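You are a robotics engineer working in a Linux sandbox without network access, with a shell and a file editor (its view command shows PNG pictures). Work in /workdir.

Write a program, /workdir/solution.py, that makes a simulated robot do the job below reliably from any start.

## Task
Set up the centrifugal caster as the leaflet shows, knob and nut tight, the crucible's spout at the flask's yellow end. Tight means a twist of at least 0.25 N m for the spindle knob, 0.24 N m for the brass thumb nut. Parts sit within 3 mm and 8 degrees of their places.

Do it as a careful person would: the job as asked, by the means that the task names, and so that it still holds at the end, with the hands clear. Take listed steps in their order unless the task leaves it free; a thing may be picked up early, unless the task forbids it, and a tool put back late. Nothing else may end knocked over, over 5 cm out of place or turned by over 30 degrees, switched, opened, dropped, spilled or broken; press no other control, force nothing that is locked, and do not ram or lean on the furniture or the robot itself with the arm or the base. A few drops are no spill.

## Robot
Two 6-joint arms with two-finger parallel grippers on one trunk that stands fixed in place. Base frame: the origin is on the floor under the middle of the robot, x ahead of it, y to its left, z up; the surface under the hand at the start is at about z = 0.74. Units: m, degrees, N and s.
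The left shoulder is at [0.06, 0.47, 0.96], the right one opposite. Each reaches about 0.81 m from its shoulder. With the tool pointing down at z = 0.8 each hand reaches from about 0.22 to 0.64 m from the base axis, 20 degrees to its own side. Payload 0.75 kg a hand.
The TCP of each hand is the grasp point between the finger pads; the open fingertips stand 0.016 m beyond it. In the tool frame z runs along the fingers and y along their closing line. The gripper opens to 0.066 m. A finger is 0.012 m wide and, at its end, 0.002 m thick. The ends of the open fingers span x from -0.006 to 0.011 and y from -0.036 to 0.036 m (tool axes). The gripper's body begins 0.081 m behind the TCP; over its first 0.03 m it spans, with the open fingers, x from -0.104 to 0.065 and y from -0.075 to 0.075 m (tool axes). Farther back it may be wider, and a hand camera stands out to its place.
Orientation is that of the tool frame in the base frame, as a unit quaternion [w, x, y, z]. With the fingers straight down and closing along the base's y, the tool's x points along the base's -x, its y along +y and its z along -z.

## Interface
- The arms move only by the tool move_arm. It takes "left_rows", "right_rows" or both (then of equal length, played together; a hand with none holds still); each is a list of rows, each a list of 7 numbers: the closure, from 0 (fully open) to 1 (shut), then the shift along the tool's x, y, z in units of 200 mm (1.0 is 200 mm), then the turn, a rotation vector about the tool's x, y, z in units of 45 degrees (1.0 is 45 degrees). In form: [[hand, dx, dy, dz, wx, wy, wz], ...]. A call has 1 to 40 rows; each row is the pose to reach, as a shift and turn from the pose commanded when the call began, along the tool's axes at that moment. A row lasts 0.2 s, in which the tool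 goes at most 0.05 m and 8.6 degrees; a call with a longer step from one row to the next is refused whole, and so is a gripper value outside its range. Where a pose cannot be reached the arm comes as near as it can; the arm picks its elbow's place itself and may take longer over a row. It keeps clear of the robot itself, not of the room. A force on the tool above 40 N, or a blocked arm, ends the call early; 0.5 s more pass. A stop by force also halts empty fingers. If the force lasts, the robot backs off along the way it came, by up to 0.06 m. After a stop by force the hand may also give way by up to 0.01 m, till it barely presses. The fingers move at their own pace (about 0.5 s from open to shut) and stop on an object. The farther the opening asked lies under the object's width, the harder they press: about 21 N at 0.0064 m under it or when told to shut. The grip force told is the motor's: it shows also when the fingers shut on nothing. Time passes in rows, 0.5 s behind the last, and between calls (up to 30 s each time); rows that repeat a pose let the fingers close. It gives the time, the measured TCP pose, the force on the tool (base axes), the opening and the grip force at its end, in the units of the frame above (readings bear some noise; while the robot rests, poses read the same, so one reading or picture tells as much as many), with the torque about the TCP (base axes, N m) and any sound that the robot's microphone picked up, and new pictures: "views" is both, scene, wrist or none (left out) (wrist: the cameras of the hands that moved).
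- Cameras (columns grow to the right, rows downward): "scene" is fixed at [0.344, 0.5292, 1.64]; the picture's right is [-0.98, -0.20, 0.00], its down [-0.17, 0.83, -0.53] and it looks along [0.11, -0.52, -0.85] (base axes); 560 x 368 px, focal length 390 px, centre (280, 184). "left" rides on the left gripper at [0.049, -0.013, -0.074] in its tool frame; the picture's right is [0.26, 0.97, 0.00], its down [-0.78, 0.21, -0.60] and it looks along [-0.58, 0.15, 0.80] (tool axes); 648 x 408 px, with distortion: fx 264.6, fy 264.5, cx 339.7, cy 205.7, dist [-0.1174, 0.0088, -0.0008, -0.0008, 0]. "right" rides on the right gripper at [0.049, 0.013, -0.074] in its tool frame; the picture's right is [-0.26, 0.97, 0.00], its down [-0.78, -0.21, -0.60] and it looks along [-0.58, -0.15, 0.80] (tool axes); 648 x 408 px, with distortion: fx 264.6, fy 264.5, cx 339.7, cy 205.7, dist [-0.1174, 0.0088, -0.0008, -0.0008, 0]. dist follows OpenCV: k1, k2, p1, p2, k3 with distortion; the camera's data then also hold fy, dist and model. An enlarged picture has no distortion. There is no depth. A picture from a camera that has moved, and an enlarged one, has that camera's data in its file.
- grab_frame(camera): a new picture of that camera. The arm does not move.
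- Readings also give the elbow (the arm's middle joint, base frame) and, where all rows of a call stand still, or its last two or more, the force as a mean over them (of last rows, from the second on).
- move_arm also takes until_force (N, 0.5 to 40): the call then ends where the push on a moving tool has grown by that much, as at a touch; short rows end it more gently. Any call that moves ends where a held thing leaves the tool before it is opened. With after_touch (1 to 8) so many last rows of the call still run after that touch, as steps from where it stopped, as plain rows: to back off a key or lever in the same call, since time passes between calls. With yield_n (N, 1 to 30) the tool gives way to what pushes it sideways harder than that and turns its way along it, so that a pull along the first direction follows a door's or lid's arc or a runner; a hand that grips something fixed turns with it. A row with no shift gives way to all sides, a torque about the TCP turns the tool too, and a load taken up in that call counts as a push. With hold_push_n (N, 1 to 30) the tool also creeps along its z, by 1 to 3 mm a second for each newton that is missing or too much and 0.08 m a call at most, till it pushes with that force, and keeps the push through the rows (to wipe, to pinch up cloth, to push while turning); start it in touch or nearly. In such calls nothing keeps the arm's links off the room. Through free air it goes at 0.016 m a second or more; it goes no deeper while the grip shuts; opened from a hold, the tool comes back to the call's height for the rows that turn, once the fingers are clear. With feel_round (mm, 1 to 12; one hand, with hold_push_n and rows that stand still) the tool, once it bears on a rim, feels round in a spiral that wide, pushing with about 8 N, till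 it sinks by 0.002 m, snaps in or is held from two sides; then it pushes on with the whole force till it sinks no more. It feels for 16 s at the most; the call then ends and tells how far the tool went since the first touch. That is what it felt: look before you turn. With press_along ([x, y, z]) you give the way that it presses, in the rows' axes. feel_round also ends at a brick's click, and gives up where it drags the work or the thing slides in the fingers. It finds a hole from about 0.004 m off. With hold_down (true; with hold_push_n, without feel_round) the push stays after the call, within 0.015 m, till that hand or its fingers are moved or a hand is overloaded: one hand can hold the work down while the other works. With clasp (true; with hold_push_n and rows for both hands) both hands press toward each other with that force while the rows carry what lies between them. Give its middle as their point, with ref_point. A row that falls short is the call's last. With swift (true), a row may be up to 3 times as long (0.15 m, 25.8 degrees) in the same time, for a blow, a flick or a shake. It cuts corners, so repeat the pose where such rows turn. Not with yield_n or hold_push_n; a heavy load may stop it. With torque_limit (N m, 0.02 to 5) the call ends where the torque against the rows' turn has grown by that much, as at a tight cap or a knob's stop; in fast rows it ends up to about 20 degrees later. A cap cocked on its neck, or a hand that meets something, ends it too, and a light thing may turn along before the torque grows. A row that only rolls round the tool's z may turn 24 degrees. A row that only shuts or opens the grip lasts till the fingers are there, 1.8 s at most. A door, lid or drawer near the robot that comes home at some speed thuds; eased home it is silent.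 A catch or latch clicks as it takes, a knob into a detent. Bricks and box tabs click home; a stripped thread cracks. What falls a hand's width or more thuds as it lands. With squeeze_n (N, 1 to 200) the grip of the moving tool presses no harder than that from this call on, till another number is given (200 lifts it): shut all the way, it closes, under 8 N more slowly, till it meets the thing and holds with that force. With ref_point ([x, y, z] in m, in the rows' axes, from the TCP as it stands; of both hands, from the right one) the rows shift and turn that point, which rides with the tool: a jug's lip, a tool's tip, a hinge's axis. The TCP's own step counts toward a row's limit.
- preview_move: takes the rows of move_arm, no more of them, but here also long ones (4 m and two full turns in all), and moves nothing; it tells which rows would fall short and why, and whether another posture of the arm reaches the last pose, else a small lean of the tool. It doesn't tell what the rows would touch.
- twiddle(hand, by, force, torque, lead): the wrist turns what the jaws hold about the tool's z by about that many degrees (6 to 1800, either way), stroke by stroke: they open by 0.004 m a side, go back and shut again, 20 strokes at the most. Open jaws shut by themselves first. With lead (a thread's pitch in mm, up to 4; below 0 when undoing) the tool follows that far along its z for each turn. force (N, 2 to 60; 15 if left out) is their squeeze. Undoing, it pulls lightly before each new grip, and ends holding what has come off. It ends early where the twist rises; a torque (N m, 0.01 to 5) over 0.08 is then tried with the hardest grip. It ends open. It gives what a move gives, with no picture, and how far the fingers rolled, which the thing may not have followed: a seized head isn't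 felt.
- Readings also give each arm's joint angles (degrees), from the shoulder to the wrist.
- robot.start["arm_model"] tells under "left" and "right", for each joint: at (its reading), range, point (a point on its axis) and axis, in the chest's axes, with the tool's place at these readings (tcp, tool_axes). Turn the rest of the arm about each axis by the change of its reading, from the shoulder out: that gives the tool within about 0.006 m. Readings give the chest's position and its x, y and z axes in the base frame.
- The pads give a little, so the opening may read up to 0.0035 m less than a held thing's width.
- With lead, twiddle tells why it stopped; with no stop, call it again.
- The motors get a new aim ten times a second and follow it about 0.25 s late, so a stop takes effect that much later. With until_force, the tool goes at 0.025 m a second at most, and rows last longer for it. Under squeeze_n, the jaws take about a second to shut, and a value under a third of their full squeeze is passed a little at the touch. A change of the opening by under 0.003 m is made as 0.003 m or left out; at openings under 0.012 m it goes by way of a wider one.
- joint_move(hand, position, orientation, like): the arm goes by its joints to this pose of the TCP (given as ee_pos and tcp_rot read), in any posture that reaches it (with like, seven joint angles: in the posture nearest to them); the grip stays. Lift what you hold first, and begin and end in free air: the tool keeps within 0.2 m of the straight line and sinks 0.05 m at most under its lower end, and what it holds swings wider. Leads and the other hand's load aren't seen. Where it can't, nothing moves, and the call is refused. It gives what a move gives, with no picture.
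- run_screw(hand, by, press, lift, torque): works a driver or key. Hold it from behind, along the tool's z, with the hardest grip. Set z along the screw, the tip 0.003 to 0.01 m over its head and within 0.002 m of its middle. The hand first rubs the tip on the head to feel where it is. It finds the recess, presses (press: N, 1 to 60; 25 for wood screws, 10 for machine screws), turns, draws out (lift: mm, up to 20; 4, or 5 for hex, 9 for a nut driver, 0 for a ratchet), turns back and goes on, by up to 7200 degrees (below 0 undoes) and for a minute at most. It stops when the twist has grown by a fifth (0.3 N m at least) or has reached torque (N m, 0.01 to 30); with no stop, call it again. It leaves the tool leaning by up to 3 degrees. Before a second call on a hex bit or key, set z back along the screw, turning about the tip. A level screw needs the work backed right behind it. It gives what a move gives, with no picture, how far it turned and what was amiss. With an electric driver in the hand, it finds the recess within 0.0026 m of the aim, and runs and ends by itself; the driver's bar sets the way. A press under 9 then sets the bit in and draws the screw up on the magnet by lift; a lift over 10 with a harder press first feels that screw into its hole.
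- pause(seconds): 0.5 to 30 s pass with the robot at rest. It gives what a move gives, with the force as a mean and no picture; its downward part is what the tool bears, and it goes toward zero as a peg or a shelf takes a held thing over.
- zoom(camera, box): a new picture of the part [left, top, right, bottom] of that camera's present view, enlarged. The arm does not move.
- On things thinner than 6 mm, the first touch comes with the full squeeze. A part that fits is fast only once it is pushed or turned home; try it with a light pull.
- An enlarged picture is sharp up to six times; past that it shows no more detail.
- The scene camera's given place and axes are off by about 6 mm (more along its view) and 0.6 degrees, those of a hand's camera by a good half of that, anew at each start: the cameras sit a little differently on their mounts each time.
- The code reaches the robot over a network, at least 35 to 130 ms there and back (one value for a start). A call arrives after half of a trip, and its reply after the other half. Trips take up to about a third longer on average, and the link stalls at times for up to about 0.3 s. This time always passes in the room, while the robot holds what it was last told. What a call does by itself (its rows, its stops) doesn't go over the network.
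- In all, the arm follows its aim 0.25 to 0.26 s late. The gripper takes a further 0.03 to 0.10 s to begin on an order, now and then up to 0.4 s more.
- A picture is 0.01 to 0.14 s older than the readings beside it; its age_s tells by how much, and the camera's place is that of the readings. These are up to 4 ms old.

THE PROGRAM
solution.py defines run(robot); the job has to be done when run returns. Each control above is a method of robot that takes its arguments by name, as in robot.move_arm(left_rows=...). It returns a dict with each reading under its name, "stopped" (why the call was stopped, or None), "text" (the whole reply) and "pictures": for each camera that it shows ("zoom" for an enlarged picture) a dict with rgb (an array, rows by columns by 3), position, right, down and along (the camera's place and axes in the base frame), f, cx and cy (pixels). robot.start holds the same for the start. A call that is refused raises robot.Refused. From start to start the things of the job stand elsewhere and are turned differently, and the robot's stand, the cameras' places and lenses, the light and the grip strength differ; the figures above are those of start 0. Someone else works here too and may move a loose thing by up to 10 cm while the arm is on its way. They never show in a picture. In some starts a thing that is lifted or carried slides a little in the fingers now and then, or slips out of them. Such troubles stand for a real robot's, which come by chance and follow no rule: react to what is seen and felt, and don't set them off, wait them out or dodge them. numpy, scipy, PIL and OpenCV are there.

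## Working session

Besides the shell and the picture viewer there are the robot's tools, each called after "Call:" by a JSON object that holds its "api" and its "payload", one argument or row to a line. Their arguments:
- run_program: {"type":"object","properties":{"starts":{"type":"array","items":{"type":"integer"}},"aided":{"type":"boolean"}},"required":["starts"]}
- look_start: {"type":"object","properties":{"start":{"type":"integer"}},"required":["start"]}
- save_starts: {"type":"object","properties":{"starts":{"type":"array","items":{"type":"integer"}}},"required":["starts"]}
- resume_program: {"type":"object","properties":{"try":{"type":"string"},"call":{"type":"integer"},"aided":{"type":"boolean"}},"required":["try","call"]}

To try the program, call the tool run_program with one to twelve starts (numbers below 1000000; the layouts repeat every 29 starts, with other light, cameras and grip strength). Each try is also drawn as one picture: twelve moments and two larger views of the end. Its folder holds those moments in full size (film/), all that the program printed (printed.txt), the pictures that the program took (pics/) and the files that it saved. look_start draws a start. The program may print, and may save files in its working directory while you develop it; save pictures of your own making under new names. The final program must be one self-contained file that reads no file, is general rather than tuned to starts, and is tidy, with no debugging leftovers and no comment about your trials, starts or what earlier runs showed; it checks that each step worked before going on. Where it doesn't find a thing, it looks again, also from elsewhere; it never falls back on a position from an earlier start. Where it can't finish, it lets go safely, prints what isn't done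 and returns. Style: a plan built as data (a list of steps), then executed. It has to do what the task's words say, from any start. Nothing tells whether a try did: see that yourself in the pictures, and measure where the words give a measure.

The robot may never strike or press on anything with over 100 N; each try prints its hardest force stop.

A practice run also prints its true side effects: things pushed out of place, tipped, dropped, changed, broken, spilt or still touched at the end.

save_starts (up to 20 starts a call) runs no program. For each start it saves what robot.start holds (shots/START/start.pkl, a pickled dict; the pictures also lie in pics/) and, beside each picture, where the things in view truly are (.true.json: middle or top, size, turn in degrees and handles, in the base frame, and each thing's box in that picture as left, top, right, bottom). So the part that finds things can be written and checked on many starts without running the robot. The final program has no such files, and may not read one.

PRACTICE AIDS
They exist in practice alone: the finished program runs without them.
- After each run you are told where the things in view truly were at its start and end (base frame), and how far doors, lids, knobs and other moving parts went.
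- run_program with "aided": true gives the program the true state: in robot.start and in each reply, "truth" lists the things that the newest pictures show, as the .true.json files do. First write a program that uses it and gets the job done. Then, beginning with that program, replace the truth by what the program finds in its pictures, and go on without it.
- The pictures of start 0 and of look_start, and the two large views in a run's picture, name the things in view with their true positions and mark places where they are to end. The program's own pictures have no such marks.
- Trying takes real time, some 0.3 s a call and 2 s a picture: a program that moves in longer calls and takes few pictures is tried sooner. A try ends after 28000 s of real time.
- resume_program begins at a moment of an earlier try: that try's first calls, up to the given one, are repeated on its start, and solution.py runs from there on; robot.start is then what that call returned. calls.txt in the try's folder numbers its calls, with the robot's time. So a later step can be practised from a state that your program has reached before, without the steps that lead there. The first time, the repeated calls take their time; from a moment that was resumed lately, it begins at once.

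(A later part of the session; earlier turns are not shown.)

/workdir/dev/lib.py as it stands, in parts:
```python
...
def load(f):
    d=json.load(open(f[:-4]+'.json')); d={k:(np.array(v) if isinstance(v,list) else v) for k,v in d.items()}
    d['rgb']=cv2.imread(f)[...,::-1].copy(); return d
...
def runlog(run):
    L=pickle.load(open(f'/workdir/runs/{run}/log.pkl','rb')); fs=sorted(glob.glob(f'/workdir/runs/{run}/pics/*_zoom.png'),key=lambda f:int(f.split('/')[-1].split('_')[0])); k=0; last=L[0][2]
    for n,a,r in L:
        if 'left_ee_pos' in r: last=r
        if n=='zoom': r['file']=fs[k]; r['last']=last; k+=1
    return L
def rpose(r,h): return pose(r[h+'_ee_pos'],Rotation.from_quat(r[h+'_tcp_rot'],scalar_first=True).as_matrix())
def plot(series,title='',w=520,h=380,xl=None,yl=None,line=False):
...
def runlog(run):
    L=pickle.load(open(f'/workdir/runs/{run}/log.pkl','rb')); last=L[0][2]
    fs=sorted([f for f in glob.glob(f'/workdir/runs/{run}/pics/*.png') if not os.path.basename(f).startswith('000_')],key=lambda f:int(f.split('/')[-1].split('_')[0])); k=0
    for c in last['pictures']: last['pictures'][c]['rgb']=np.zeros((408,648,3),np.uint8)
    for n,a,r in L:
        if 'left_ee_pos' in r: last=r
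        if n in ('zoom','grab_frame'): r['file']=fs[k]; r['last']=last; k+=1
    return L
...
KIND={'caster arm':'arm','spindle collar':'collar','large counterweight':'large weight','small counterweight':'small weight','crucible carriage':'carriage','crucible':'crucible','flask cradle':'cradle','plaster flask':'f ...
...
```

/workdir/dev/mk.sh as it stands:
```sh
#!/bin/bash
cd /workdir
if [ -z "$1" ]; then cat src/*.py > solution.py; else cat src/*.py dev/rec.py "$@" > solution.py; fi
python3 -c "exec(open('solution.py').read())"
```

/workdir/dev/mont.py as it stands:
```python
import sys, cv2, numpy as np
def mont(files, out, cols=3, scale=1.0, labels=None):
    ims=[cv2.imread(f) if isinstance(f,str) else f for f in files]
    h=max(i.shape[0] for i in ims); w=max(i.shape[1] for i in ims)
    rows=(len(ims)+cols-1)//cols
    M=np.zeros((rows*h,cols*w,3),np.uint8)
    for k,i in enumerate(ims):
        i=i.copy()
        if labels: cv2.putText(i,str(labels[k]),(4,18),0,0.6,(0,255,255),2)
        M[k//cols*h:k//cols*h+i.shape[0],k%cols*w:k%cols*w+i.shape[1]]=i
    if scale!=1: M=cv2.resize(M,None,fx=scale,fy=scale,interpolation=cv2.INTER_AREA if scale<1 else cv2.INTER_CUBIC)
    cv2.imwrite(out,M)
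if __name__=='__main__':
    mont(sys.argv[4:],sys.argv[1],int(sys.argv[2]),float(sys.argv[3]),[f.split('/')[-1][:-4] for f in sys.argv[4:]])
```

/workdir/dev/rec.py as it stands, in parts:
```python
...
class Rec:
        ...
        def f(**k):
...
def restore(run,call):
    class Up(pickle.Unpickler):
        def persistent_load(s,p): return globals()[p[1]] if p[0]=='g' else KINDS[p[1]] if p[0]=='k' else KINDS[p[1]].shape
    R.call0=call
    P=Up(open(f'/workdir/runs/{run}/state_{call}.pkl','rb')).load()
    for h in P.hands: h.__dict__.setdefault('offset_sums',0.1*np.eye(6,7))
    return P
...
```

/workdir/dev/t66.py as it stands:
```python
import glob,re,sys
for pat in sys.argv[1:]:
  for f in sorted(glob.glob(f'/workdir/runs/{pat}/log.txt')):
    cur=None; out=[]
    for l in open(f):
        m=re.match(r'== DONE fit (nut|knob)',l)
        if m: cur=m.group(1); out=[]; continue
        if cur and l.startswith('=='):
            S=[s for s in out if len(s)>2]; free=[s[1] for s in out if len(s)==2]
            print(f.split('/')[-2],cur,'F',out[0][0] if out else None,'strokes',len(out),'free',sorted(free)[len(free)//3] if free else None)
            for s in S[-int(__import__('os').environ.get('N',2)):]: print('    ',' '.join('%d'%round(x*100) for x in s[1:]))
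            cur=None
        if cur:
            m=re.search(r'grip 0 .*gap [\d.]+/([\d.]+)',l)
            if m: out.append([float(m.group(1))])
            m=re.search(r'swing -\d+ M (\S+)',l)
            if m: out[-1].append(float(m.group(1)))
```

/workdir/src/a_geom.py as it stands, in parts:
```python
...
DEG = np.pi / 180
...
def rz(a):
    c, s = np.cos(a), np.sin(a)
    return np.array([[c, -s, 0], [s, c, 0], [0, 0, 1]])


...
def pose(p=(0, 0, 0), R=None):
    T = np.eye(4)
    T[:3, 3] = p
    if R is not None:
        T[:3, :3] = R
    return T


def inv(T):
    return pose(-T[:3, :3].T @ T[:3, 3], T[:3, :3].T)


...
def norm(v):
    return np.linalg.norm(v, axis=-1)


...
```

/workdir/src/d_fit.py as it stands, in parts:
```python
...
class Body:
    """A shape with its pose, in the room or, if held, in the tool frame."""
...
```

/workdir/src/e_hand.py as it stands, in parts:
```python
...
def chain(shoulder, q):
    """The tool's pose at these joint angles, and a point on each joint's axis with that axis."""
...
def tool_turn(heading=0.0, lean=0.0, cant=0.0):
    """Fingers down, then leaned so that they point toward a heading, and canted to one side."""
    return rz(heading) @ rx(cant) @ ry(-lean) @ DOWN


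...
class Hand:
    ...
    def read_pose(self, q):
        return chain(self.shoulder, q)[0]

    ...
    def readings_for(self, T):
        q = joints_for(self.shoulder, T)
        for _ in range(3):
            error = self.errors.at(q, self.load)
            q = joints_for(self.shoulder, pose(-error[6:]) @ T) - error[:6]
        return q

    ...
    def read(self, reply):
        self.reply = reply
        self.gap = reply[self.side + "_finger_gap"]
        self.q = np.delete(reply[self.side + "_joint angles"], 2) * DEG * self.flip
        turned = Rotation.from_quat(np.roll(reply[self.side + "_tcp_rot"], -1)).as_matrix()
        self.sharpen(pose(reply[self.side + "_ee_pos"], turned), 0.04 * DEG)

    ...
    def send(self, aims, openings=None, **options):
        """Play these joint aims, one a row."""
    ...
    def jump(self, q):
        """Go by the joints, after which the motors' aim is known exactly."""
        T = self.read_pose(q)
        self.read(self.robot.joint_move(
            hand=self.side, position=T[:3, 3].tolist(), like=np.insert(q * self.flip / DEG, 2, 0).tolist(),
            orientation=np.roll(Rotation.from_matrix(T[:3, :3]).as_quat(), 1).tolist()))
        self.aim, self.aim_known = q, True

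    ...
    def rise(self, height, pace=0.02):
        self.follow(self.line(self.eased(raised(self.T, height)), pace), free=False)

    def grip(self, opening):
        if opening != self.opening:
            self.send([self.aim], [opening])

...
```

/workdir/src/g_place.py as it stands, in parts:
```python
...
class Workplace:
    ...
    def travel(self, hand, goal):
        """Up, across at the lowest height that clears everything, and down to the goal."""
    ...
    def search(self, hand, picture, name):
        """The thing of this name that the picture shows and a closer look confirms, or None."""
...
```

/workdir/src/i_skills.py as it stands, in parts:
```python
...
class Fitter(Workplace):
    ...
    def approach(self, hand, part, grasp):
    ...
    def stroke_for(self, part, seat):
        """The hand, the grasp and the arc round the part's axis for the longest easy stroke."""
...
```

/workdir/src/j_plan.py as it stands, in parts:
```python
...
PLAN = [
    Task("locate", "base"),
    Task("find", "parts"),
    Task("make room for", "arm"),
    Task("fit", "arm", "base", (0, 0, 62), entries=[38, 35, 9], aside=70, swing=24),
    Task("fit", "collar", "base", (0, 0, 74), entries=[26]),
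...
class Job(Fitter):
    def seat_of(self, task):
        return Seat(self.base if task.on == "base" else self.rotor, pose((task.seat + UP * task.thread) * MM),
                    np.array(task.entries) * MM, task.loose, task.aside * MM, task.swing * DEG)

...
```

```bash
cd /workdir/dev && N=3 python3 t66.py '038_*' | awk '/ nut /{p=1} / knob /{p=0} p'; python3 - <<'EOF'
from lib import *
import re
for run in ('038_start83','038_start93'):
    txt=open(f'/workdir/runs/{run}/log.txt').read(); a=int(re.search(r'DONE tighten nut: call (\d+)',txt)[1])
    L=runlog(run); print(run)
    for c in range(a-32,a+1):
        n,k,r=L[c]; t=[t for t in r.get('truth',[]) if t['name']=='brass thumb nut']
        print(c,n[:4],r.get('left_ft_torque'),r.get('left_joint angles',[0])[-1],r.get('left_finger_gap'),r.get('left_gripper_force'),[x['yaw'] for x in t])
    print(t)
EOF
```

```text
038_start106 nut F 33.5 strokes 24 free 0.12
     18 30 31 28 13 -1 32 33 22 13 51 30
     25 24 13 35 39 23 1 39 38 24 20 36 42
     39 33 20 28 35 19 13 28 34 30 21 34 43
038_start126 nut F 32.5 strokes 20 free 0.1
     10 11 9 0 10 7 7 25
     32 40 45 40 33 22 24 44 29 19 32 46 37 29 29
     41 14 23 53 40 20 11 49 39 29 19 48 43 35 14
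038_start77 nut F 25.1 strokes 25 free 0.14
     20 33 22 9 18 25 20 11 36 38 32 29 39
     14 37 24 12 21 23 17 19 33 36 36 25 38
     27 29 37 31 13 15 22 23 14 29 43 29 27 30
038_start83 nut F 33.7 strokes 20 free 0.06
     3 4 7 5 10 7 4 8
     18 21 30 32 44 50 42 25 18 52 41 27 16 57 42
     7 44 27 10 45 46 26 12 47 40 32 14 42 44
038_start85 nut F 24.2 strokes 21 free 0.06
     1 3 7 7 12 7 8 16
     24 35 36 28 19 11 29 29 21 -1 42 29 24 6 47
     17 8 38 31 22 7 34 30 24 13 34 34 24 18 30
038_start87 nut F 33.3 strokes 20 free 0.06
     4 6 1 3 5 6 3 14
     17 29 39 49 60 36 28 25 58 45 31 17 58 43 30
     51 39 28 12 45 53 24 16 45 49 33 22 45 48 37
038_start88 nut F 32.7 strokes 20 free 0.13
     8 10 5 -1 5 15 11 11
     9 5 11 15 27 40 45 41 30 15 28
     33 18 33 42 26 13 23 32 27 3 27 46 30 24 33
038_start89 nut F 32.7 strokes 20 free 0.05
     3 7 6 3 6 6 5 10
     19 21 27 37 49 41 33 19 30 50 33 18 34 44 35
     22 48 30 15 18 48 30 20 20 57 36 18 11 47 41
038_start90 nut F 33.3 strokes 20 free 0.08
     12 7 2 2 1 3 6 7
     16 21 25 28 36 42 32 20 1 36 41 21 16 30 44
     19 33 40 26 10 29 33 26 11 19 48 29 18 19 51
038_start92 nut F 32.9 strokes 19 free 0.07
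     0 5 5 2 7 7 8 7
     1 -2 2 7 10 7 10 8
     4 6 5 8 20 26 34 45 56 55
038_start93 nut F 22.0 strokes 20 free 0.05
     8 3 1 3 7 4 6 8
     12 28 34 34 25 17 8 37 26 19 9 39 26 18
     36 24 16 3 34 31 17 6 37 30 18 6 38 31 20
038_start97 nut F 25.2 strokes 21 free 0.12
     13 14 18 22 36 37 35 28 17 48 36 33
     39 41 31 19 31 38 19 13 28 37 29 22 34 38 34
     34 38 30 22 24 37 18 16 26 40 32 22 29 40 30
038_start83
535 move [-0.15, -0.42, 0.3] -62.9 0.0294 33.3 [-162.0]
536 move [0.06, -0.06, 0.32] -70.2 0.0291 33.0 [-169.0]
537 move [-0.1, -0.32, 0.44] -77.0 0.0294 32.7 [-175.0]
538 move [0.04, -0.13, 0.5] -84.3 0.0294 33.1 [179.0]
539 move [-0.13, -0.11, 0.42] -92.1 0.03 33.4 [179.0]
540 move [-0.17, -0.2, 0.25] -99.9 0.03 32.5 [179.0]
541 move [-0.21, -0.25, 0.18] -107.5 0.0294 33.2 [179.0]
542 move [-0.07, -0.14, 0.52] -113.3 0.0294 32.3 [179.0]
543 move [-0.2, -0.19, 0.41] -121.0 0.03 33.0 [178.0]
544 move [-0.14, -0.12, 0.27] -128.7 0.03 33.1 [178.0]
545 move [-0.29, -0.23, 0.16] -136.2 0.0294 33.1 [178.0]
546 move [-0.26, -0.12, 0.57] -141.9 0.0294 33.4 [178.0]
547 move [-0.18, -0.13, 0.42] -149.4 0.03 32.6 [178.0]
548 move [-0.17, -0.15, 0.01] -151.0 0.048 0.0 [178.0]
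549 move [0.06, 0.15, 0.03] -32.2 0.048 0.1 [178.0]
550 zoom None 0 None None [178.0]
551 move [-0.09, 0.32, -0.04] -31.9 0.03 32.9 [178.0]
552 move [0.07, -0.39, 0.07] -47.8 0.0294 32.9 [178.0]
553 move [-0.04, -0.31, 0.44] -62.1 0.03 33.1 [177.0]
554 move [-0.03, -0.33, 0.27] -70.5 0.03 32.3 [177.0]
555 move [-0.16, -0.14, 0.1] -78.2 0.0294 32.7 [177.0]
556 move [0.0, -0.25, 0.45] -84.7 0.0291 33.5 [177.0]
557 move [-0.19, -0.14, 0.46] -92.2 0.0297 33.1 [177.0]
558 move [0.04, -0.09, 0.26] -100.1 0.03 33.7 [177.0]
559 move [-0.19, -0.21, 0.12] -108.1 0.0294 33.0 [177.0]
560 move [-0.17, -0.13, 0.47] -113.6 0.0291 33.2 [176.0]
561 move [-0.18, -0.2, 0.4] -121.0 0.0297 33.0 [176.0]
562 move [-0.11, -0.08, 0.32] -128.5 0.03 32.6 [176.0]
563 move [-0.12, -0.15, 0.14] -136.3 0.0294 33.1 [176.0]
564 move [-0.13, -0.17, 0.42] -142.2 0.0291 32.7 [176.0]
565 move [-0.23, -0.16, 0.44] -149.3 0.0297 33.3 [176.0]
566 move [0.09, 0.01, 0.04] -150.9 0.0477 0.0 [176.0]
567 move [0.05, -0.04, 0.03] -150.6 0.0477 0.0 [176.0]
[{'name': 'brass thumb nut', 'centre': [0.505, 0.175, 0.857], 'size': [0.031, 0.031, 0.014], 'yaw': 176.0, 'tilt': 0, 'foot_top_z': [0.85, 0.864]}]
038_start93
524 move [0.03, -0.21, 0.34] -67.1 0.0294 21.4 [-19.0]
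525 move [-0.04, -0.11, 0.34] -74.8 0.0296 21.9 [-24.0]
526 move [-0.1, -0.23, 0.25] -82.4 0.0301 21.6 [-25.0]
527 move [-0.12, -0.13, 0.17] -90.5 0.0301 21.4 [-25.0]
528 move [-0.22, -0.33, 0.08] -98.3 0.0295 22.2 [-25.0]
529 move [-0.06, -0.08, 0.37] -104.2 0.0295 22.1 [-25.0]
530 move [-0.1, -0.14, 0.26] -112.0 0.0301 22.1 [-25.0]
531 move [-0.19, -0.21, 0.19] -119.3 0.0301 22.3 [-25.0]
532 move [-0.19, -0.19, 0.09] -126.5 0.0295 22.0 [-25.0]
533 move [-0.23, -0.07, 0.39] -132.5 0.0295 21.9 [-25.0]
534 move [-0.18, -0.15, 0.26] -140.0 0.03 22.2 [-26.0]
535 move [-0.18, -0.11, 0.18] -147.0 0.0301 22.3 [-26.0]
536 move [0.11, 0.11, 0.02] -147.9 0.0481 0.0 [-26.0]
537 move [0.05, 0.11, 0.0] -28.3 0.0481 0.0 [-26.0]
538 zoom None 0 None None [-26.0]
539 move [0.05, -0.04, -0.02] -28.3 0.0301 22.1 [-26.0]
540 move [-0.04, -0.24, 0.36] -43.6 0.0295 20.5 [-26.0]
541 move [-0.08, -0.24, 0.24] -51.8 0.03 21.4 [-26.0]
542 move [-0.07, -0.28, 0.16] -59.7 0.0301 21.7 [-26.0]
543 move [-0.04, -0.28, 0.03] -68.0 0.0296 20.8 [-26.0]
544 move [-0.05, -0.21, 0.34] -74.7 0.0295 20.8 [-26.0]
545 move [-0.14, -0.17, 0.31] -82.1 0.03 21.7 [-27.0]
546 move [-0.16, -0.22, 0.17] -90.4 0.0301 21.9 [-27.0]
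547 move [-0.17, -0.2, 0.06] -98.4 0.0297 21.1 [-27.0]
548 move [-0.22, -0.23, 0.37] -104.1 0.0294 20.4 [-27.0]
549 move [-0.21, -0.18, 0.3] -111.8 0.03 22.1 [-27.0]
550 move [-0.18, -0.18, 0.18] -119.1 0.0301 21.8 [-27.0]
551 move [-0.17, -0.2, 0.06] -126.8 0.0297 20.8 [-27.0]
552 move [-0.11, -0.15, 0.38] -132.7 0.0294 20.8 [-27.0]
553 move [-0.21, -0.13, 0.31] -139.6 0.0299 21.7 [-28.0]
554 move [-0.09, -0.13, 0.2] -147.2 0.0301 22.2 [-28.0]
555 move [-0.13, -0.15, 0.04] -148.1 0.0481 0.0 [-28.0]
556 move [-0.08, -0.03, 0.01] -147.8 0.0481 0.0 [-28.0]
[{'name': 'brass thumb nut', 'centre': [0.455, 0.175, 0.857], 'size': [0.031, 0.031, 0.014], 'yaw': -28.0, 'tilt': 0, 'foot_top_z': [0.85, 0.864]}]
```

```bash
cd /workdir && grep "DONE tighten nut" runs/038_start93/log.txt && cat > dev/x_fric.py <<'EOF'
def main(R):
    P=restore('038_start93',556); h=P.hands[0]
    task=[t for t in PLAN if t.action=='tighten'][1]; seat=P.seat_of(task)
    old=restore('038_start93',int([l for l in open('/workdir/runs/038_start93/log.txt') if 'DONE fit nut' in l][0].split()[5])); R.call0=556
    P.rotor.shape=old.rotor.shape; part=Body('nut',pose(seat.T[:3,3],rz(-28*DEG))); P.loose.append(part)
    h,grasp,(first,last)=P.stroke_for(part,seat)
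    def out(tag):
        T=h.read_pose(h.q); M=np.array(h.reply['left_ft_torque'])@T[:3,2]
        print(tag,'aim %.2f q %.2f d %.2f M %.2f gap %.1f'%(h.aim[5]/DEG,h.q[5]/DEG,(h.aim-h.q)[5]/DEG,M,h.gap*1e3),[t['yaw'] for t in R.last['truth'] if 'nut' in t['name']])
    P.approach(h,part,grasp._replace(G=inv(part.T)@pose(part.T[:3,3],rz(first))@grasp.G)); h.grip(0.0)
    s=np.sign(h.readings_for(pose(part.T[:3,3],rz(first-0.1))@grasp.G)[5]-h.q[5]); e=np.eye(6)[5]*s*DEG
    for k in range(45):
        h.send([h.aim+e*1.0]); out('SCAN')
    for rep in range(3):
        for k in range(45):
            h.send([h.aim+e*0.7]); out('UP')
            if abs(h.aim-h.q)[5]>(1.7)*DEG and h.gap<0.0298: break
        for k in range(14):
            h.send([h.aim-e*0.25]); out('DOWN')
    h.grip(0.048); h.rise(0.08); P.travel(h,h.home)
    for lean in (0,30,80):
        q=h.readings_for(pose((0.33+lean*0.002,0.42,1.06+lean*0.002),tool_turn(0,lean*DEG))); h.jump(q)
        for roll in ((0,90) if lean==80 else (0,)):
          q[5]=roll*DEG; h.jump(q)
          for j in (4,5):
            res={1:[],-1:[]}
            for rep in range(3):
                for w in (1,-1):
                    h.send([q-np.eye(6)[j]*w*k*DEG for k in (3,3,2,1,0.5,0.2,0,0)])
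                    T,pts,ax=chain(h.shoulder,h.q); M=(np.array(h.reply['left_ft_torque'])+np.cross(T[:3,3]-pts[j],h.reply['left_wrist_force']))@ax[j]
                    res[w].append(((h.aim-h.q)[j]/DEG,M))
            a,b=np.mean(res[1],0),np.mean(res[-1],0); print('FREE lean',lean,'roll',roll,'joint',j,'mean',(a+b)/2,'half',(a-b)/2,file=R.out)
EOF
dev/mk.sh dev/x_fric.py
```

```text
== DONE tighten nut: call 556 t=967.6
```

Call:
{"api": "resume_program", "payload": {
  "try": "038_start93",
  "call": 556,
  "aided": true
}}

```text
start 93: the program ran to its end; ended at 1238 s after 226 calls; force stops 0; side effects: none; picture: runs/039_start93/film.png
truly, at the start (base frame, m): caster arm middle [0.586, 0.163, 0.773], turned 105.0 degrees; spindle collar middle [0.383, 0.288, 0.745], turned -11.0 degrees; large counterweight middle [0.274, 0.334, 0.746], turned 65.0 degrees; large counterweight middle [0.532, 0.386, 0.746], turned 99.0 degrees; small counterweight middle [0.334, 0.108, 0.746], turned 14.0 degrees; crucible carriage middle [0.368, -0.093, 0.748], turned 131.0 degrees; crucible middle [0.35, -0.248, 0.758], turned 176.0 degrees; flask cradle middle [0.564, -0.137, 0.752], turned -9.0 degrees; plaster flask middle [0.457, -0.203, 0.771], turned -116.0 degrees; spindle knob middle [0.413, 0.375, 0.75], turned -168.0 degrees; brass thumb nut middle [0.444, 0.302, 0.747], turned 14.0 degrees; flask rest middle [0.457, -0.202, 0.746], turned -116.0 degrees; pink wax ring middle [0.35, -0.415, 0.765], turned 0.0 degrees; pink wax ring middle [0.3, -0.415, 0.765], turned 0.0 degrees; pink wax ring middle [0.4, -0.415, 0.765], turned 0.0 degrees; green wax ring middle [0.45, -0.415, 0.764], turned 0.0 degrees
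truly, at the end (base frame, m): caster arm middle [0.455, 0.039, 0.835], turned -90.0 degrees; spindle collar middle [0.455, 0.056, 0.819], turned 32.0 degrees; large counterweight middle [0.456, 0.175, 0.832], turned 67.0 degrees; large counterweight middle [0.456, 0.174, 0.82], turned 85.0 degrees; small counterweight middle [0.457, 0.175, 0.844], turned 43.0 degrees; crucible carriage middle [0.368, -0.093, 0.748], turned 131.0 degrees; crucible middle [0.35, -0.248, 0.758], turned 176.0 degrees; flask cradle middle [0.564, -0.137, 0.752], turned -9.0 degrees; plaster flask middle [0.457, -0.203, 0.771], turned -116.0 degrees; spindle knob middle [0.455, 0.055, 0.834], turned 42.0 degrees; brass thumb nut middle [0.456, 0.175, 0.857], turned -32.0 degrees; pink wax ring middle [0.3, -0.415, 0.765], turned 0.0 degrees; green wax ring middle [0.3, -0.465, 0.764], turned 0.0 degrees; pink wax ring middle [0.35, -0.415, 0.765], turned 0.0 degrees; blue wax ring middle [0.35, -0.465, 0.764], turned 0.0 degrees; pink wax ring middle [0.3, -0.515, 0.765], turned 0.0 degrees
FREE lean 0 roll 0 joint 4 mean [-0.1393  0.4489] half [ 0.3045 -0.2506]
FREE lean 0 roll 0 joint 5 mean [0.1253 0.0071] half [ 0.3599 -0.0092]
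FREE lean 30 roll 0 joint 4 mean [-0.219  -0.2201] half [ 0.4574 -0.428 ]
FREE lean 30 roll 0 joint 5 mean [-0.0723  0.0116] half [ 0.2183 -0.014 ]
FREE lean 80 roll 0 joint 4 mean [-0.2334 -0.0778] half [ 0.5029 -0.2006]
FREE lean 80 roll 0 joint 5 mean [-0.3583 -0.0122] half [0.3064 0.005 ]
FREE lean 80 roll 90 joint 4 mean [-0.2072 -0.0586] half [ 0.1625 -0.1067]
FREE lean 80 roll 90 joint 5 mean [ 0.6031 -0.0064] half [ 0.2549 -0.0084]
```

```bash
cd /workdir && grep -E "^(SCAN|UP|DOWN)" runs/039_start93/log.txt | awk '{printf "%s %s d%s M%s g%s %s | ", substr($1,1,1),$5,$7,$9,$11,$12; if(NR%4==0) print ""}'
```

```text
S 28.86 d0.70 M-0.16 g30.1 [-28.0] | S 29.77 d0.79 M-0.12 g30.1 [-28.0] | S 31.19 d0.38 M-0.13 g30.1 [-28.0] | S 32.50 d0.07 M-0.09 g30.0 [-28.0] | 
S 33.09 d0.47 M-0.10 g29.9 [-28.0] | S 34.01 d0.55 M-0.10 g29.9 [-28.0] | S 35.29 d0.27 M-0.08 g29.8 [-28.0] | S 36.00 d0.56 M-0.08 g29.7 [-28.0] | 
S 37.17 d0.39 M-0.04 g29.6 [-28.0] | S 38.00 d0.57 M-0.15 g29.5 [-28.0] | S 38.98 d0.58 M-0.14 g29.5 [-28.0] | S 39.28 d1.29 M-0.25 g29.5 [-28.0] | 
S 40.10 d1.46 M-0.24 g29.4 [-28.0] | S 41.59 d0.97 M-0.27 g29.5 [-28.0] | S 42.11 d1.45 M-0.35 g29.4 [-28.0] | S 42.89 d1.67 M-0.39 g29.5 [-28.0] | 
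S 43.68 d1.88 M-0.40 g29.5 [-28.0] | S 45.07 d1.49 M-0.43 g29.6 [-28.0] | S 45.97 d1.60 M-0.35 g29.7 [-29.0] | S 47.10 d1.47 M-0.35 g29.8 [-29.0] | 
S 48.09 d1.47 M-0.28 g29.8 [-29.0] | S 49.18 d1.39 M-0.30 g29.9 [-29.0] | S 50.40 d1.17 M-0.35 g30.0 [-29.0] | S 51.17 d1.39 M-0.29 g30.1 [-29.0] | 
S 52.38 d1.19 M-0.30 g30.2 [-29.0] | S 53.09 d1.48 M-0.29 g30.2 [-29.0] | S 54.57 d0.99 M-0.26 g30.2 [-30.0] | S 55.37 d1.19 M-0.26 g30.2 [-30.0] | 
S 56.27 d1.29 M-0.25 g30.2 [-30.0] | S 57.40 d1.16 M-0.25 g30.4 [-30.0] | S 58.39 d1.18 M-0.21 g30.4 [-30.0] | S 59.40 d1.17 M-0.21 g30.4 [-30.0] | 
S 60.49 d1.08 M-0.21 g30.4 [-30.0] | S 61.69 d0.87 M-0.20 g30.4 [-30.0] | S 62.39 d1.17 M-0.21 g30.4 [-30.0] | S 63.50 d1.07 M-0.16 g30.2 [-30.0] | 
S 64.87 d0.70 M-0.15 g30.2 [-30.0] | S 65.69 d0.87 M-0.08 g30.2 [-30.0] | S 66.58 d0.98 M-0.11 g30.2 [-30.0] | S 67.77 d0.79 M-0.09 g30.1 [-30.0] | 
S 68.77 d0.80 M-0.13 g30.0 [-30.0] | S 69.80 d0.76 M-0.09 g30.0 [-30.0] | S 70.69 d0.88 M-0.13 g29.9 [-30.0] | S 71.41 d1.16 M-0.14 g29.9 [-30.0] | 
S 72.60 d0.96 M-0.18 g29.8 [-30.0] | U 73.20 d1.07 M-0.25 g29.8 [-30.0] | U 73.77 d1.19 M-0.24 g29.9 [-30.0] | U 74.39 d1.27 M-0.23 g29.8 [-30.0] | 
U 74.99 d1.37 M-0.35 g29.8 [-30.0] | U 75.90 d1.16 M-0.35 g29.9 [-30.0] | U 76.22 d1.54 M-0.33 g29.9 [-30.0] | U 76.94 d1.52 M-0.35 g29.9 [-30.0] | 
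U 77.77 d1.39 M-0.34 g30.0 [-31.0] | U 78.48 d1.39 M-0.37 g30.0 [-31.0] | U 78.79 d1.77 M-0.39 g30.1 [-31.0] | U 79.80 d1.47 M-0.35 g30.1 [-31.0] | 
U 80.88 d1.08 M-0.36 g30.2 [-31.0] | U 81.09 d1.58 M-0.38 g30.2 [-31.0] | U 81.41 d1.96 M-0.43 g30.2 [-31.0] | U 82.59 d1.47 M-0.33 g30.2 [-31.0] | 
U 83.30 d1.47 M-0.41 g30.4 [-32.0] | U 83.91 d1.55 M-0.36 g30.4 [-32.0] | U 84.56 d1.61 M-0.40 g30.4 [-32.0] | U 85.69 d1.18 M-0.30 g30.5 [-32.0] | 
U 85.90 d1.66 M-0.37 g30.5 [-32.0] | U 86.66 d1.60 M-0.38 g30.5 [-32.0] | U 87.49 d1.48 M-0.36 g30.6 [-32.0] | U 88.30 d1.36 M-0.32 g30.6 [-32.0] | 
U 88.67 d1.69 M-0.32 g30.6 [-32.0] | U 89.50 d1.56 M-0.30 g30.6 [-32.0] | U 90.40 d1.37 M-0.21 g30.6 [-32.0] | U 91.80 d0.66 M-0.14 g30.4 [-32.0] | 
U 92.30 d0.87 M-0.20 g30.2 [-32.0] | U 92.70 d1.16 M-0.21 g30.2 [-32.0] | U 93.79 d0.78 M-0.13 g30.0 [-32.0] | U 94.17 d1.09 M-0.21 g29.9 [-32.0] | 
U 94.76 d1.21 M-0.21 g29.8 [-32.0] | U 95.49 d1.17 M-0.25 g29.8 [-32.0] | U 96.10 d1.27 M-0.26 g29.7 [-32.0] | U 96.80 d1.26 M-0.21 g29.6 [-32.0] | 
U 97.36 d1.40 M-0.27 g29.6 [-32.0] | U 98.22 d1.24 M-0.21 g29.5 [-32.0] | U 99.00 d1.17 M-0.23 g29.5 [-32.0] | U 99.37 d1.49 M-0.26 g29.4 [-32.0] | 
U 100.07 d1.49 M-0.30 g29.4 [-32.0] | U 100.79 d1.47 M-0.31 g29.4 [-33.0] | U 101.48 d1.48 M-0.27 g29.4 [-33.0] | U 102.08 d1.58 M-0.32 g29.4 [-33.0] | 
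U 102.80 d1.56 M-0.36 g29.4 [-33.0] | U 103.39 d1.67 M-0.31 g29.4 [-33.0] | D 103.46 d1.35 M-0.35 g29.4 [-33.0] | D 103.50 d1.06 M-0.30 g29.3 [-33.0] | 
D 103.50 d0.81 M-0.25 g29.3 [-33.0] | D 103.50 d0.56 M-0.21 g29.4 [-33.0] | D 103.50 d0.31 M-0.20 g29.4 [-33.0] | D 103.18 d0.38 M-0.11 g29.3 [-33.0] | 
D 103.18 d0.13 M-0.13 g29.3 [-33.0] | D 103.00 d0.07 M-0.12 g29.1 [-33.0] | D 102.89 d-0.08 M-0.07 g29.1 [-33.0] | D 102.68 d-0.11 M-0.10 g29.1 [-33.0] | 
D 102.10 d0.21 M-0.06 g29.0 [-33.0] | D 102.00 d0.06 M-0.08 g29.0 [-33.0] | D 101.96 d-0.14 M-0.10 g29.0 [-33.0] | D 101.50 d0.07 M-0.06 g28.9 [-33.0] | 
U 101.41 d0.85 M-0.13 g28.8 [-33.0] | U 101.78 d1.18 M-0.30 g28.8 [-33.0] | U 102.20 d1.46 M-0.25 g28.8 [-33.0] | U 103.18 d1.18 M-0.35 g28.8 [-33.0] | 
U 103.71 d1.35 M-0.32 g28.7 [-33.0] | U 105.28 d0.48 M-0.20 g28.1 [-33.0] | U 105.77 d0.69 M-0.14 g28.1 [-33.0] | U 106.28 d0.88 M-0.19 g27.8 [-33.0] | 
U 106.82 d1.04 M-0.14 g27.6 [-33.0] | U 107.56 d1.00 M-0.13 g27.3 [-33.0] | U 108.49 d0.78 M-0.19 g27.1 [-33.0] | U 108.96 d1.01 M-0.24 g26.9 [-33.0] | 
U 109.38 d1.29 M-0.29 g26.8 [-33.0] | U 109.90 d1.46 M-0.24 g26.7 [-33.0] | U 110.68 d1.38 M-0.31 g26.5 [-33.0] | U 111.09 d1.67 M-0.35 g26.4 [-33.0] | 
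U 111.98 d1.49 M-0.29 g26.2 [-33.0] | U 112.81 d1.36 M-0.31 g26.0 [-33.0] | U 113.30 d1.56 M-0.28 g25.9 [-33.0] | U 114.28 d1.28 M-0.29 g25.7 [-33.0] | 
U 114.69 d1.57 M-0.30 g25.6 [-33.0] | U 115.57 d1.39 M-0.29 g25.5 [-33.0] | U 115.98 d1.68 M-0.33 g25.5 [-33.0] | U 116.69 d1.68 M-0.39 g25.4 [-33.0] | 
U 117.49 d1.58 M-0.31 g25.2 [-33.0] | U 117.77 d1.99 M-0.39 g25.1 [-33.0] | D 118.19 d1.32 M-0.26 g25.0 [-33.0] | D 118.29 d0.97 M-0.28 g24.9 [-33.0] | 
D 118.29 d0.72 M-0.20 g24.9 [-33.0] | D 118.29 d0.47 M-0.23 g24.9 [-33.0] | D 118.19 d0.32 M-0.11 g24.9 [-33.0] | D 118.19 d0.07 M-0.13 g24.9 [-33.0] | 
D 118.00 d0.01 M-0.03 g24.9 [-33.0] | D 117.98 d-0.21 M-0.03 g24.9 [-33.0] | D 117.89 d-0.38 M-0.01 g24.8 [-33.0] | D 116.78 d0.48 M-0.14 g24.4 [-33.0] | 
D 116.67 d0.34 M-0.17 g24.3 [-33.0] | D 116.67 d0.09 M-0.16 g24.3 [-33.0] | D 115.79 d0.72 M-0.24 g23.9 [-33.0] | D 115.68 d0.58 M-0.21 g23.9 [-33.0] | 
U 115.68 d1.28 M-0.30 g23.9 [-33.0] | U 115.88 d1.78 M-0.38 g23.8 [-33.0] | D 115.99 d1.43 M-0.37 g23.8 [-33.0] | D 115.97 d1.19 M-0.34 g23.8 [-33.0] | 
D 115.97 d0.94 M-0.30 g23.8 [-33.0] | D 115.97 d0.69 M-0.24 g23.8 [-33.0] | D 115.66 d0.75 M-0.16 g23.6 [-33.0] | D 115.59 d0.58 M-0.22 g23.6 [-33.0] | 
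D 115.40 d0.51 M-0.22 g23.6 [-33.0] | D 115.19 d0.47 M-0.18 g23.5 [-33.0] | D 114.99 d0.43 M-0.17 g23.4 [-33.0] | D 114.70 d0.46 M-0.06 g18.5 [-33.0] | 
D 114.39 d0.52 M-0.14 g15.9 [-32.0] | D 114.39 d0.27 M-0.10 g15.9 [-32.0] | D 114.29 d0.12 M-0.08 g15.9 [-32.0] | D 113.80 d0.37 M-0.03 g15.9 [-32.0] | 
```

```bash
cd /workdir/dev && cat > t73.py <<'EOF'
from lib import *
import re
data={'nut':[],'knob':[]}
for d in sorted(glob.glob('/workdir/runs/03[3458]_*')+sum((glob.glob('/workdir/runs/%s_*'%a) for a in sys.argv[1:]),[])):
    run=os.path.basename(d); txt=open(d+'/log.txt').read(); L=pickle.load(open(d+'/log.pkl','rb'))
    for name in data:
        a=re.search(r'DONE fit %s: call (\d+)'%name,txt); b=re.search(r'DONE tighten %s: call (\d+)'%name,txt)
        if not b: continue
        sw={int(m[1]):(float(m[2]),float(m[3])) for m in re.finditer(r'  (\d+) swing (\S+) M (\S+)',txt)}
        ang=0; last=None; pts=[]; F=0
        for c in range(int(a[1]),int(b[1])+1):
            r=L[c][2]; t=[t['yaw'] for t in r.get('truth',[]) if KIND.get(t['name'])==name]; F=max(F,r.get('left_gripper_force',0),r.get('right_gripper_force',0))
            if not t: continue
            dy=0 if last is None else (last-t[0]+100)%360-100; last=t[0]; ang+=dy
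            if c in sw and sw[c][0]<0 and dy>-0.55*sw[c][0]: pts.append((ang,sw[c][1]))
        if len(pts)>10: p=np.array(pts); p[:,0]-=ang; data[name].append((run,p,F))
ims=[]
for name,D in data.items():
    best=None
    for k in np.arange(0.004,0.03,0.0005):
        res=[]
        for run,p,F in D:
            drag=np.median(p[p[:,0]<-70,1][-12:]); q=p[p[:,0]>-120]
            e=[(((drag+k*np.maximum(0,q[:,0]+t)-q[:,1])**2).sum(),t) for t in range(0,100)]; res.append((*min(e),drag))
        s=sum(r[0] for r in res)
        if not best or s<best[0]: best=s,k,res
    print(name,'k',best[1],' '.join('%.0f:%d'%x for x in sorted((d[2],r[1]) for d,r in zip(D,best[2]))))
    ims.append(plot([(p[p[:,0]>-120,0]+r[1],p[p[:,0]>-120,1]-r[2]) for (_,p,_),r in zip(D,best[2])],name,w=600))
cv2.imwrite('a.png',np.hstack(ims))
EOF
python3 t73.py
```

```text
nut k 0.010000000000000005 22:38 24:40 24:39 24:39 25:43 25:36 25:37 25:41 26:26 26:37 26:27 27:40 27:47 31:47 33:45 34:44 34:44 34:47 34:51 34:31 34:43 34:44 34:46 34:46 34:48 34:48 34:37 34:43 34:44 34:44 34:45 34:41 34:44 34:43
knob k 0.022500000000000017 22:26 24:30 24:34 24:27 25:13 25:24 25:29 25:25 26:21 26:29 26:21 26:25 26:32 27:32 30:27 31:30 33:34 33:28 34:30 34:30 34:30 34:24 34:30 34:30 34:31 34:25 34:26 34:28 34:29 34:31 34:31 34:23 34:28 34:28 34:33 34:27 34:32
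```

View /workdir/dev/a.png

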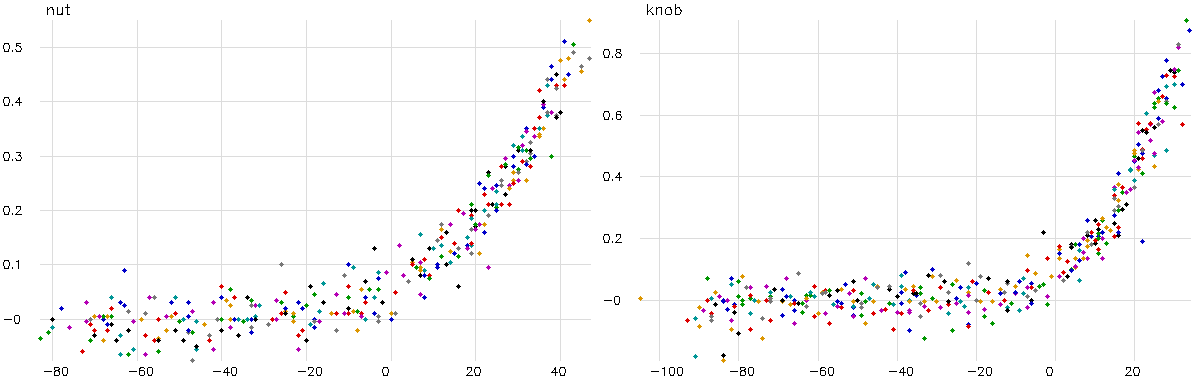

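```bash
cd /workdir/dev && python3 - <<'EOF'
s=open('t73.py').read()
s=s.replace("np.arange(0.004,0.03,0.0005)","np.geomspace(0.00005,0.001,40)").replace("k*np.maximum(0,q[:,0]+t)-","k*np.maximum(0,q[:,0]+t)**2-")
s=s.replace("' '.join('%.0f:%d'%x for x in sorted((d[2],r[1]) for d,r in zip(D,best[2])))","' '.join('%.2f(%s F%.0f)'%x for x in sorted((best[1]*r[1]**2,d[0].replace('_start','/'),d[2]) for d,r in zip(D,best[2]))[:12])")
open('t73.py','w').write(s)
EOF
python3 t73.py
```

```text
nut k 0.00011639308587880126 0.26(035/77 F26) 0.28(038/77 F26) 0.33(038/106 F34) 0.37(038/85 F25) 0.38(038/97 F26) 0.39(034/80 F24) 0.39(035/86 F25) 0.39(038/88 F34) 0.39(038/93 F22) 0.41(034/72 F24) 0.42(034/78 F24) 0.42(034/79 F34)
knob k 0.00039781676208740235 0.27(034/69 F25) 0.43(035/77 F26) 0.49(038/77 F26) 0.52(034/81 F34) 0.54(038/106 F34) 0.54(038/85 F25) 0.57(035/86 F25) 0.57(038/83 F34) 0.61(034/77 F26) 0.61(034/78 F24) 0.61(038/87 F34) 0.61(038/93 F22)
```

```bash
cd /workdir/dev && python3 - <<'EOF'
s=open('t73.py').read()
s=s.replace("    ims.append(plot","    print(' '.join('%s:%d'%(d[0].replace('_start','/'),-d[1][0,0]-r[1]) for d,r in zip(D,best[2])))\n    ims.append(plot")
s=s.replace("ang=0; last=None; pts=[]","ang=0; last=None; pts=[(0,0)]")
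exec(s)
for run in ('038_start77','035_start77','038_start106'):
    txt=open(f'/workdir/runs/{run}/log.txt').read(); a=int(re.search(r'DONE tighten nut: call (\d+)',txt)[1])
    L=runlog(run); print(run,[l for l in txt.split('\n') if 'TAKE nut' in l][-1])
    print(' '.join('%s/%s'%(round(r['left_ft_torque'][2]*100),[round(t['yaw']) for t in r.get('truth',[]) if t['name']=='brass thumb nut'][0]) if 'left_ft_torque' in r else '\n' for n,k,r in L[a-75:a]))
    T=rpose(L[a-3][2],'left'); print('lean',np.arccos(-T[2,2])/DEG)
EOF
```

```text
nut k 0.00011639308587880126 0.26(035/77 F26) 0.28(038/77 F26) 0.33(038/106 F34) 0.37(038/85 F25) 0.38(038/97 F26) 0.39(034/80 F24) 0.39(035/86 F25) 0.39(038/88 F34) 0.39(038/93 F22) 0.41(034/72 F24) 0.42(034/78 F24) 0.42(034/79 F34)
033/63:2129 033/67:2141 034/69:2133 034/71:2185 034/72:2155 034/73:2142 034/74:2145 034/75:2152 034/76:2127 034/78:2129 034/79:2150 034/80:2131 034/81:2130 035/77:2160 035/82:2147 035/83:2183 035/84:2144 035/85:2142 035/86:2129 035/87:2143 035/89:2128 035/91:2143 038/106:2198 038/126:2144 038/77:2156 038/83:2130 038/85:2253 038/87:2126 038/88:2193 038/89:2127 038/90:2143 038/92:2183 038/93:2130 038/97:2196
knob k 0.00039781676208740235 0.27(034/69 F25) 0.43(035/77 F26) 0.49(038/77 F26) 0.52(034/81 F34) 0.54(038/106 F34) 0.54(038/85 F25) 0.57(035/86 F25) 0.57(038/83 F34) 0.61(034/77 F26) 0.61(034/78 F24) 0.61(038/87 F34) 0.61(038/93 F22)
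033/63:2161 033/64:2143 033/67:2159 034/69:2172 034/71:2204 034/72:2157 034/73:2171 034/74:2198 034/75:2169 034/76:2161 034/77:2175 034/78:2167 034/79:2143 034/80:2269 034/81:2171 035/77:2167 035/82:2157 035/83:2161 035/84:2149 035/85:2164 035/86:2204 035/87:2162 035/88:2177 035/89:2161 035/91:2146 038/106:2168 038/126:2164 038/77:2174 038/83:2163 038/85:2166 038/87:2154 038/88:2160 038/89:2161 038/90:2165 038/92:2193 038/93:2169 038/97:2170
038_start77 TAKE nut l cost 1.2 w30 lean 32 cant 0 slant 0 at (465.8 329.9 740.0) to (613.2 133.1 857.6)
33/108 32/108 30/108 19/108 32/108 12/108 -13/108 
 -19/108 16/108 27/108 21/108 12/108 17/108 22/107 18/107 11/107 41/107 31/107 31/107 20/107 47/107 -8/107 -13/107 
 11/107 20/107 33/107 22/107 9/107 18/106 25/106 20/106 11/106 36/106 38/106 32/106 29/106 39/106 16/106 -7/106 
 -11/106 14/106 37/105 24/105 12/105 21/105 23/105 17/105 19/105 33/105 36/105 36/105 25/105 38/105 16/105 -11/105 
 -2/105 27/105 29/105 37/104 31/104 13/104 15/104 22/104 23/104 14/104 29/104 43/104 29/104 27/104 30/104 15/104
lean 45.73498315221741
035_start77 TAKE nut l cost 1.2 w30 lean 32 cant 0 slant 0 at (466.3 330.0 740.0) to (615.2 132.8 857.7)
22/136 31/136 30/136 22/136 9/136 19/136 23/135 14/135 11/135 31/135 38/135 36/135 26/135 38/135 -7/135 -9/135 2/135 11/135 
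 -10/135 24/135 32/135 33/135 23/134 13/134 15/134 19/134 21/134 17/134 20/134 38/134 31/134 25/134 34/134 8/134 -13/134 5/134 9/134 
 28/134 22/134 23/134 40/133 25/133 13/133 14/133 24/133 23/133 15/133 17/133 42/133 28/133 8/133 24/133 -13/133 -12/133 -8/133 7/133 
 -7/133 22/133 22/133 38/132 26/132 19/132 6/132 25/132 24/132 19/132 4/132 47/132 33/132 30/132 20/132 12/132
lean 45.459536341177945
038_start106 TAKE nut l cost 1.2 w30 lean 32 cant 0 slant 0 at (464.8 330.6 740.0) to (613.2 134.2 858.0)
9/-27 0/-27 -6/-27 
 -11/-27 11/-40 11/-55 2/-70 2/-85 11/-100 10/-115 14/-130 5/-130 -8/-130 
 -13/-130 12/-146 10/-161 6/-176 6/168 14/153 16/138 23/123 10/123 -14/123 
 -20/123 18/112 30/100 31/95 28/94 13/94 -1/94 32/94 33/93 22/93 13/93 51/93 30/93 9/93 -10/93 12/93 
 -3/93 25/92 24/92 13/92 35/92 39/91 23/91 1/91 39/91 38/90 24/90 20/90 36/90 42/90 13/90 -9/90 
 -9/90 39/90 33/90 20/90 28/89 35/89 19/89 13/89 28/89 34/89 30/89 21/89 34/89 43/88 -8/88
lean 41.354509446690265
```

```bash
cd /workdir/dev && cat > t74.py <<'EOF'
from lib import *
import re
NOM={'caster arm':-16,'small counterweight':120,'brass thumb nut':120,'crucible carriage':-68,'crucible':-75,'flask cradle':-142,'plaster flask':-142}
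W=[];A=[]
for d in sorted(sum((glob.glob('/workdir/runs/%s_*'%a) for a in sys.argv[1:]),[])):
    if 'DONE fit flask' not in open(d+'/log.txt').read(): continue
    L=pickle.load(open(d+'/log.pkl','rb')); last={}
    for n,a,r in L:
        for t in r.get('truth',[]): last[t['name']]=t
    c={k:np.array(t['centre'][:2])*1e3 for k,t in last.items()}; s=np.round((c['spindle knob']-5)/50)*50+5
    dev={k:c[k]-s-(0,y) for k,y in NOM.items()}; th=(dev['flask cradle'][0]-dev['brass thumb nut'][0])/262
    W.append([norm(v) for v in dev.values()]); A.append([norm(v+(th*NOM[k],0)) for k,v in dev.items()]+[abs(last['crucible']['yaw']+90)])
W=np.array(W);A=np.array(A); print(len(W)); print('world max',np.sort(W.max(1)).round(1)); print('arm-frame max',np.sort(A[:,:7].max(1)).round(1)); print(A.max(0).round(1),A.mean(0).round(1))
EOF
python3 t74.py 033 034 035 038
```

```text
33
world max [1.  1.4 1.4 1.4 1.4 1.4 1.4 1.4 1.4 1.4 1.4 1.4 1.4 2.  2.  2.  2.  2.  2.  2.  2.2 2.2 2.2 2.2 2.2 2.2 2.2 2.8 3.  3.  3.2 3.2 4. ]
arm-frame max [0.9 1.  1.  1.1 1.1 1.2 1.2 1.3 1.4 1.4 1.4 1.4 1.4 1.4 1.4 1.4 1.5 1.5 1.5 1.6 1.6 1.6 2.  2.  2.  2.  2.  2.1 2.1 2.1 2.1 2.2 3. ]
[0.9 2.2 1.  1.6 2.1 1.4 3.  4. ] [0.2 0.9 0.3 0.9 1.2 0.7 1.  1. ]
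```

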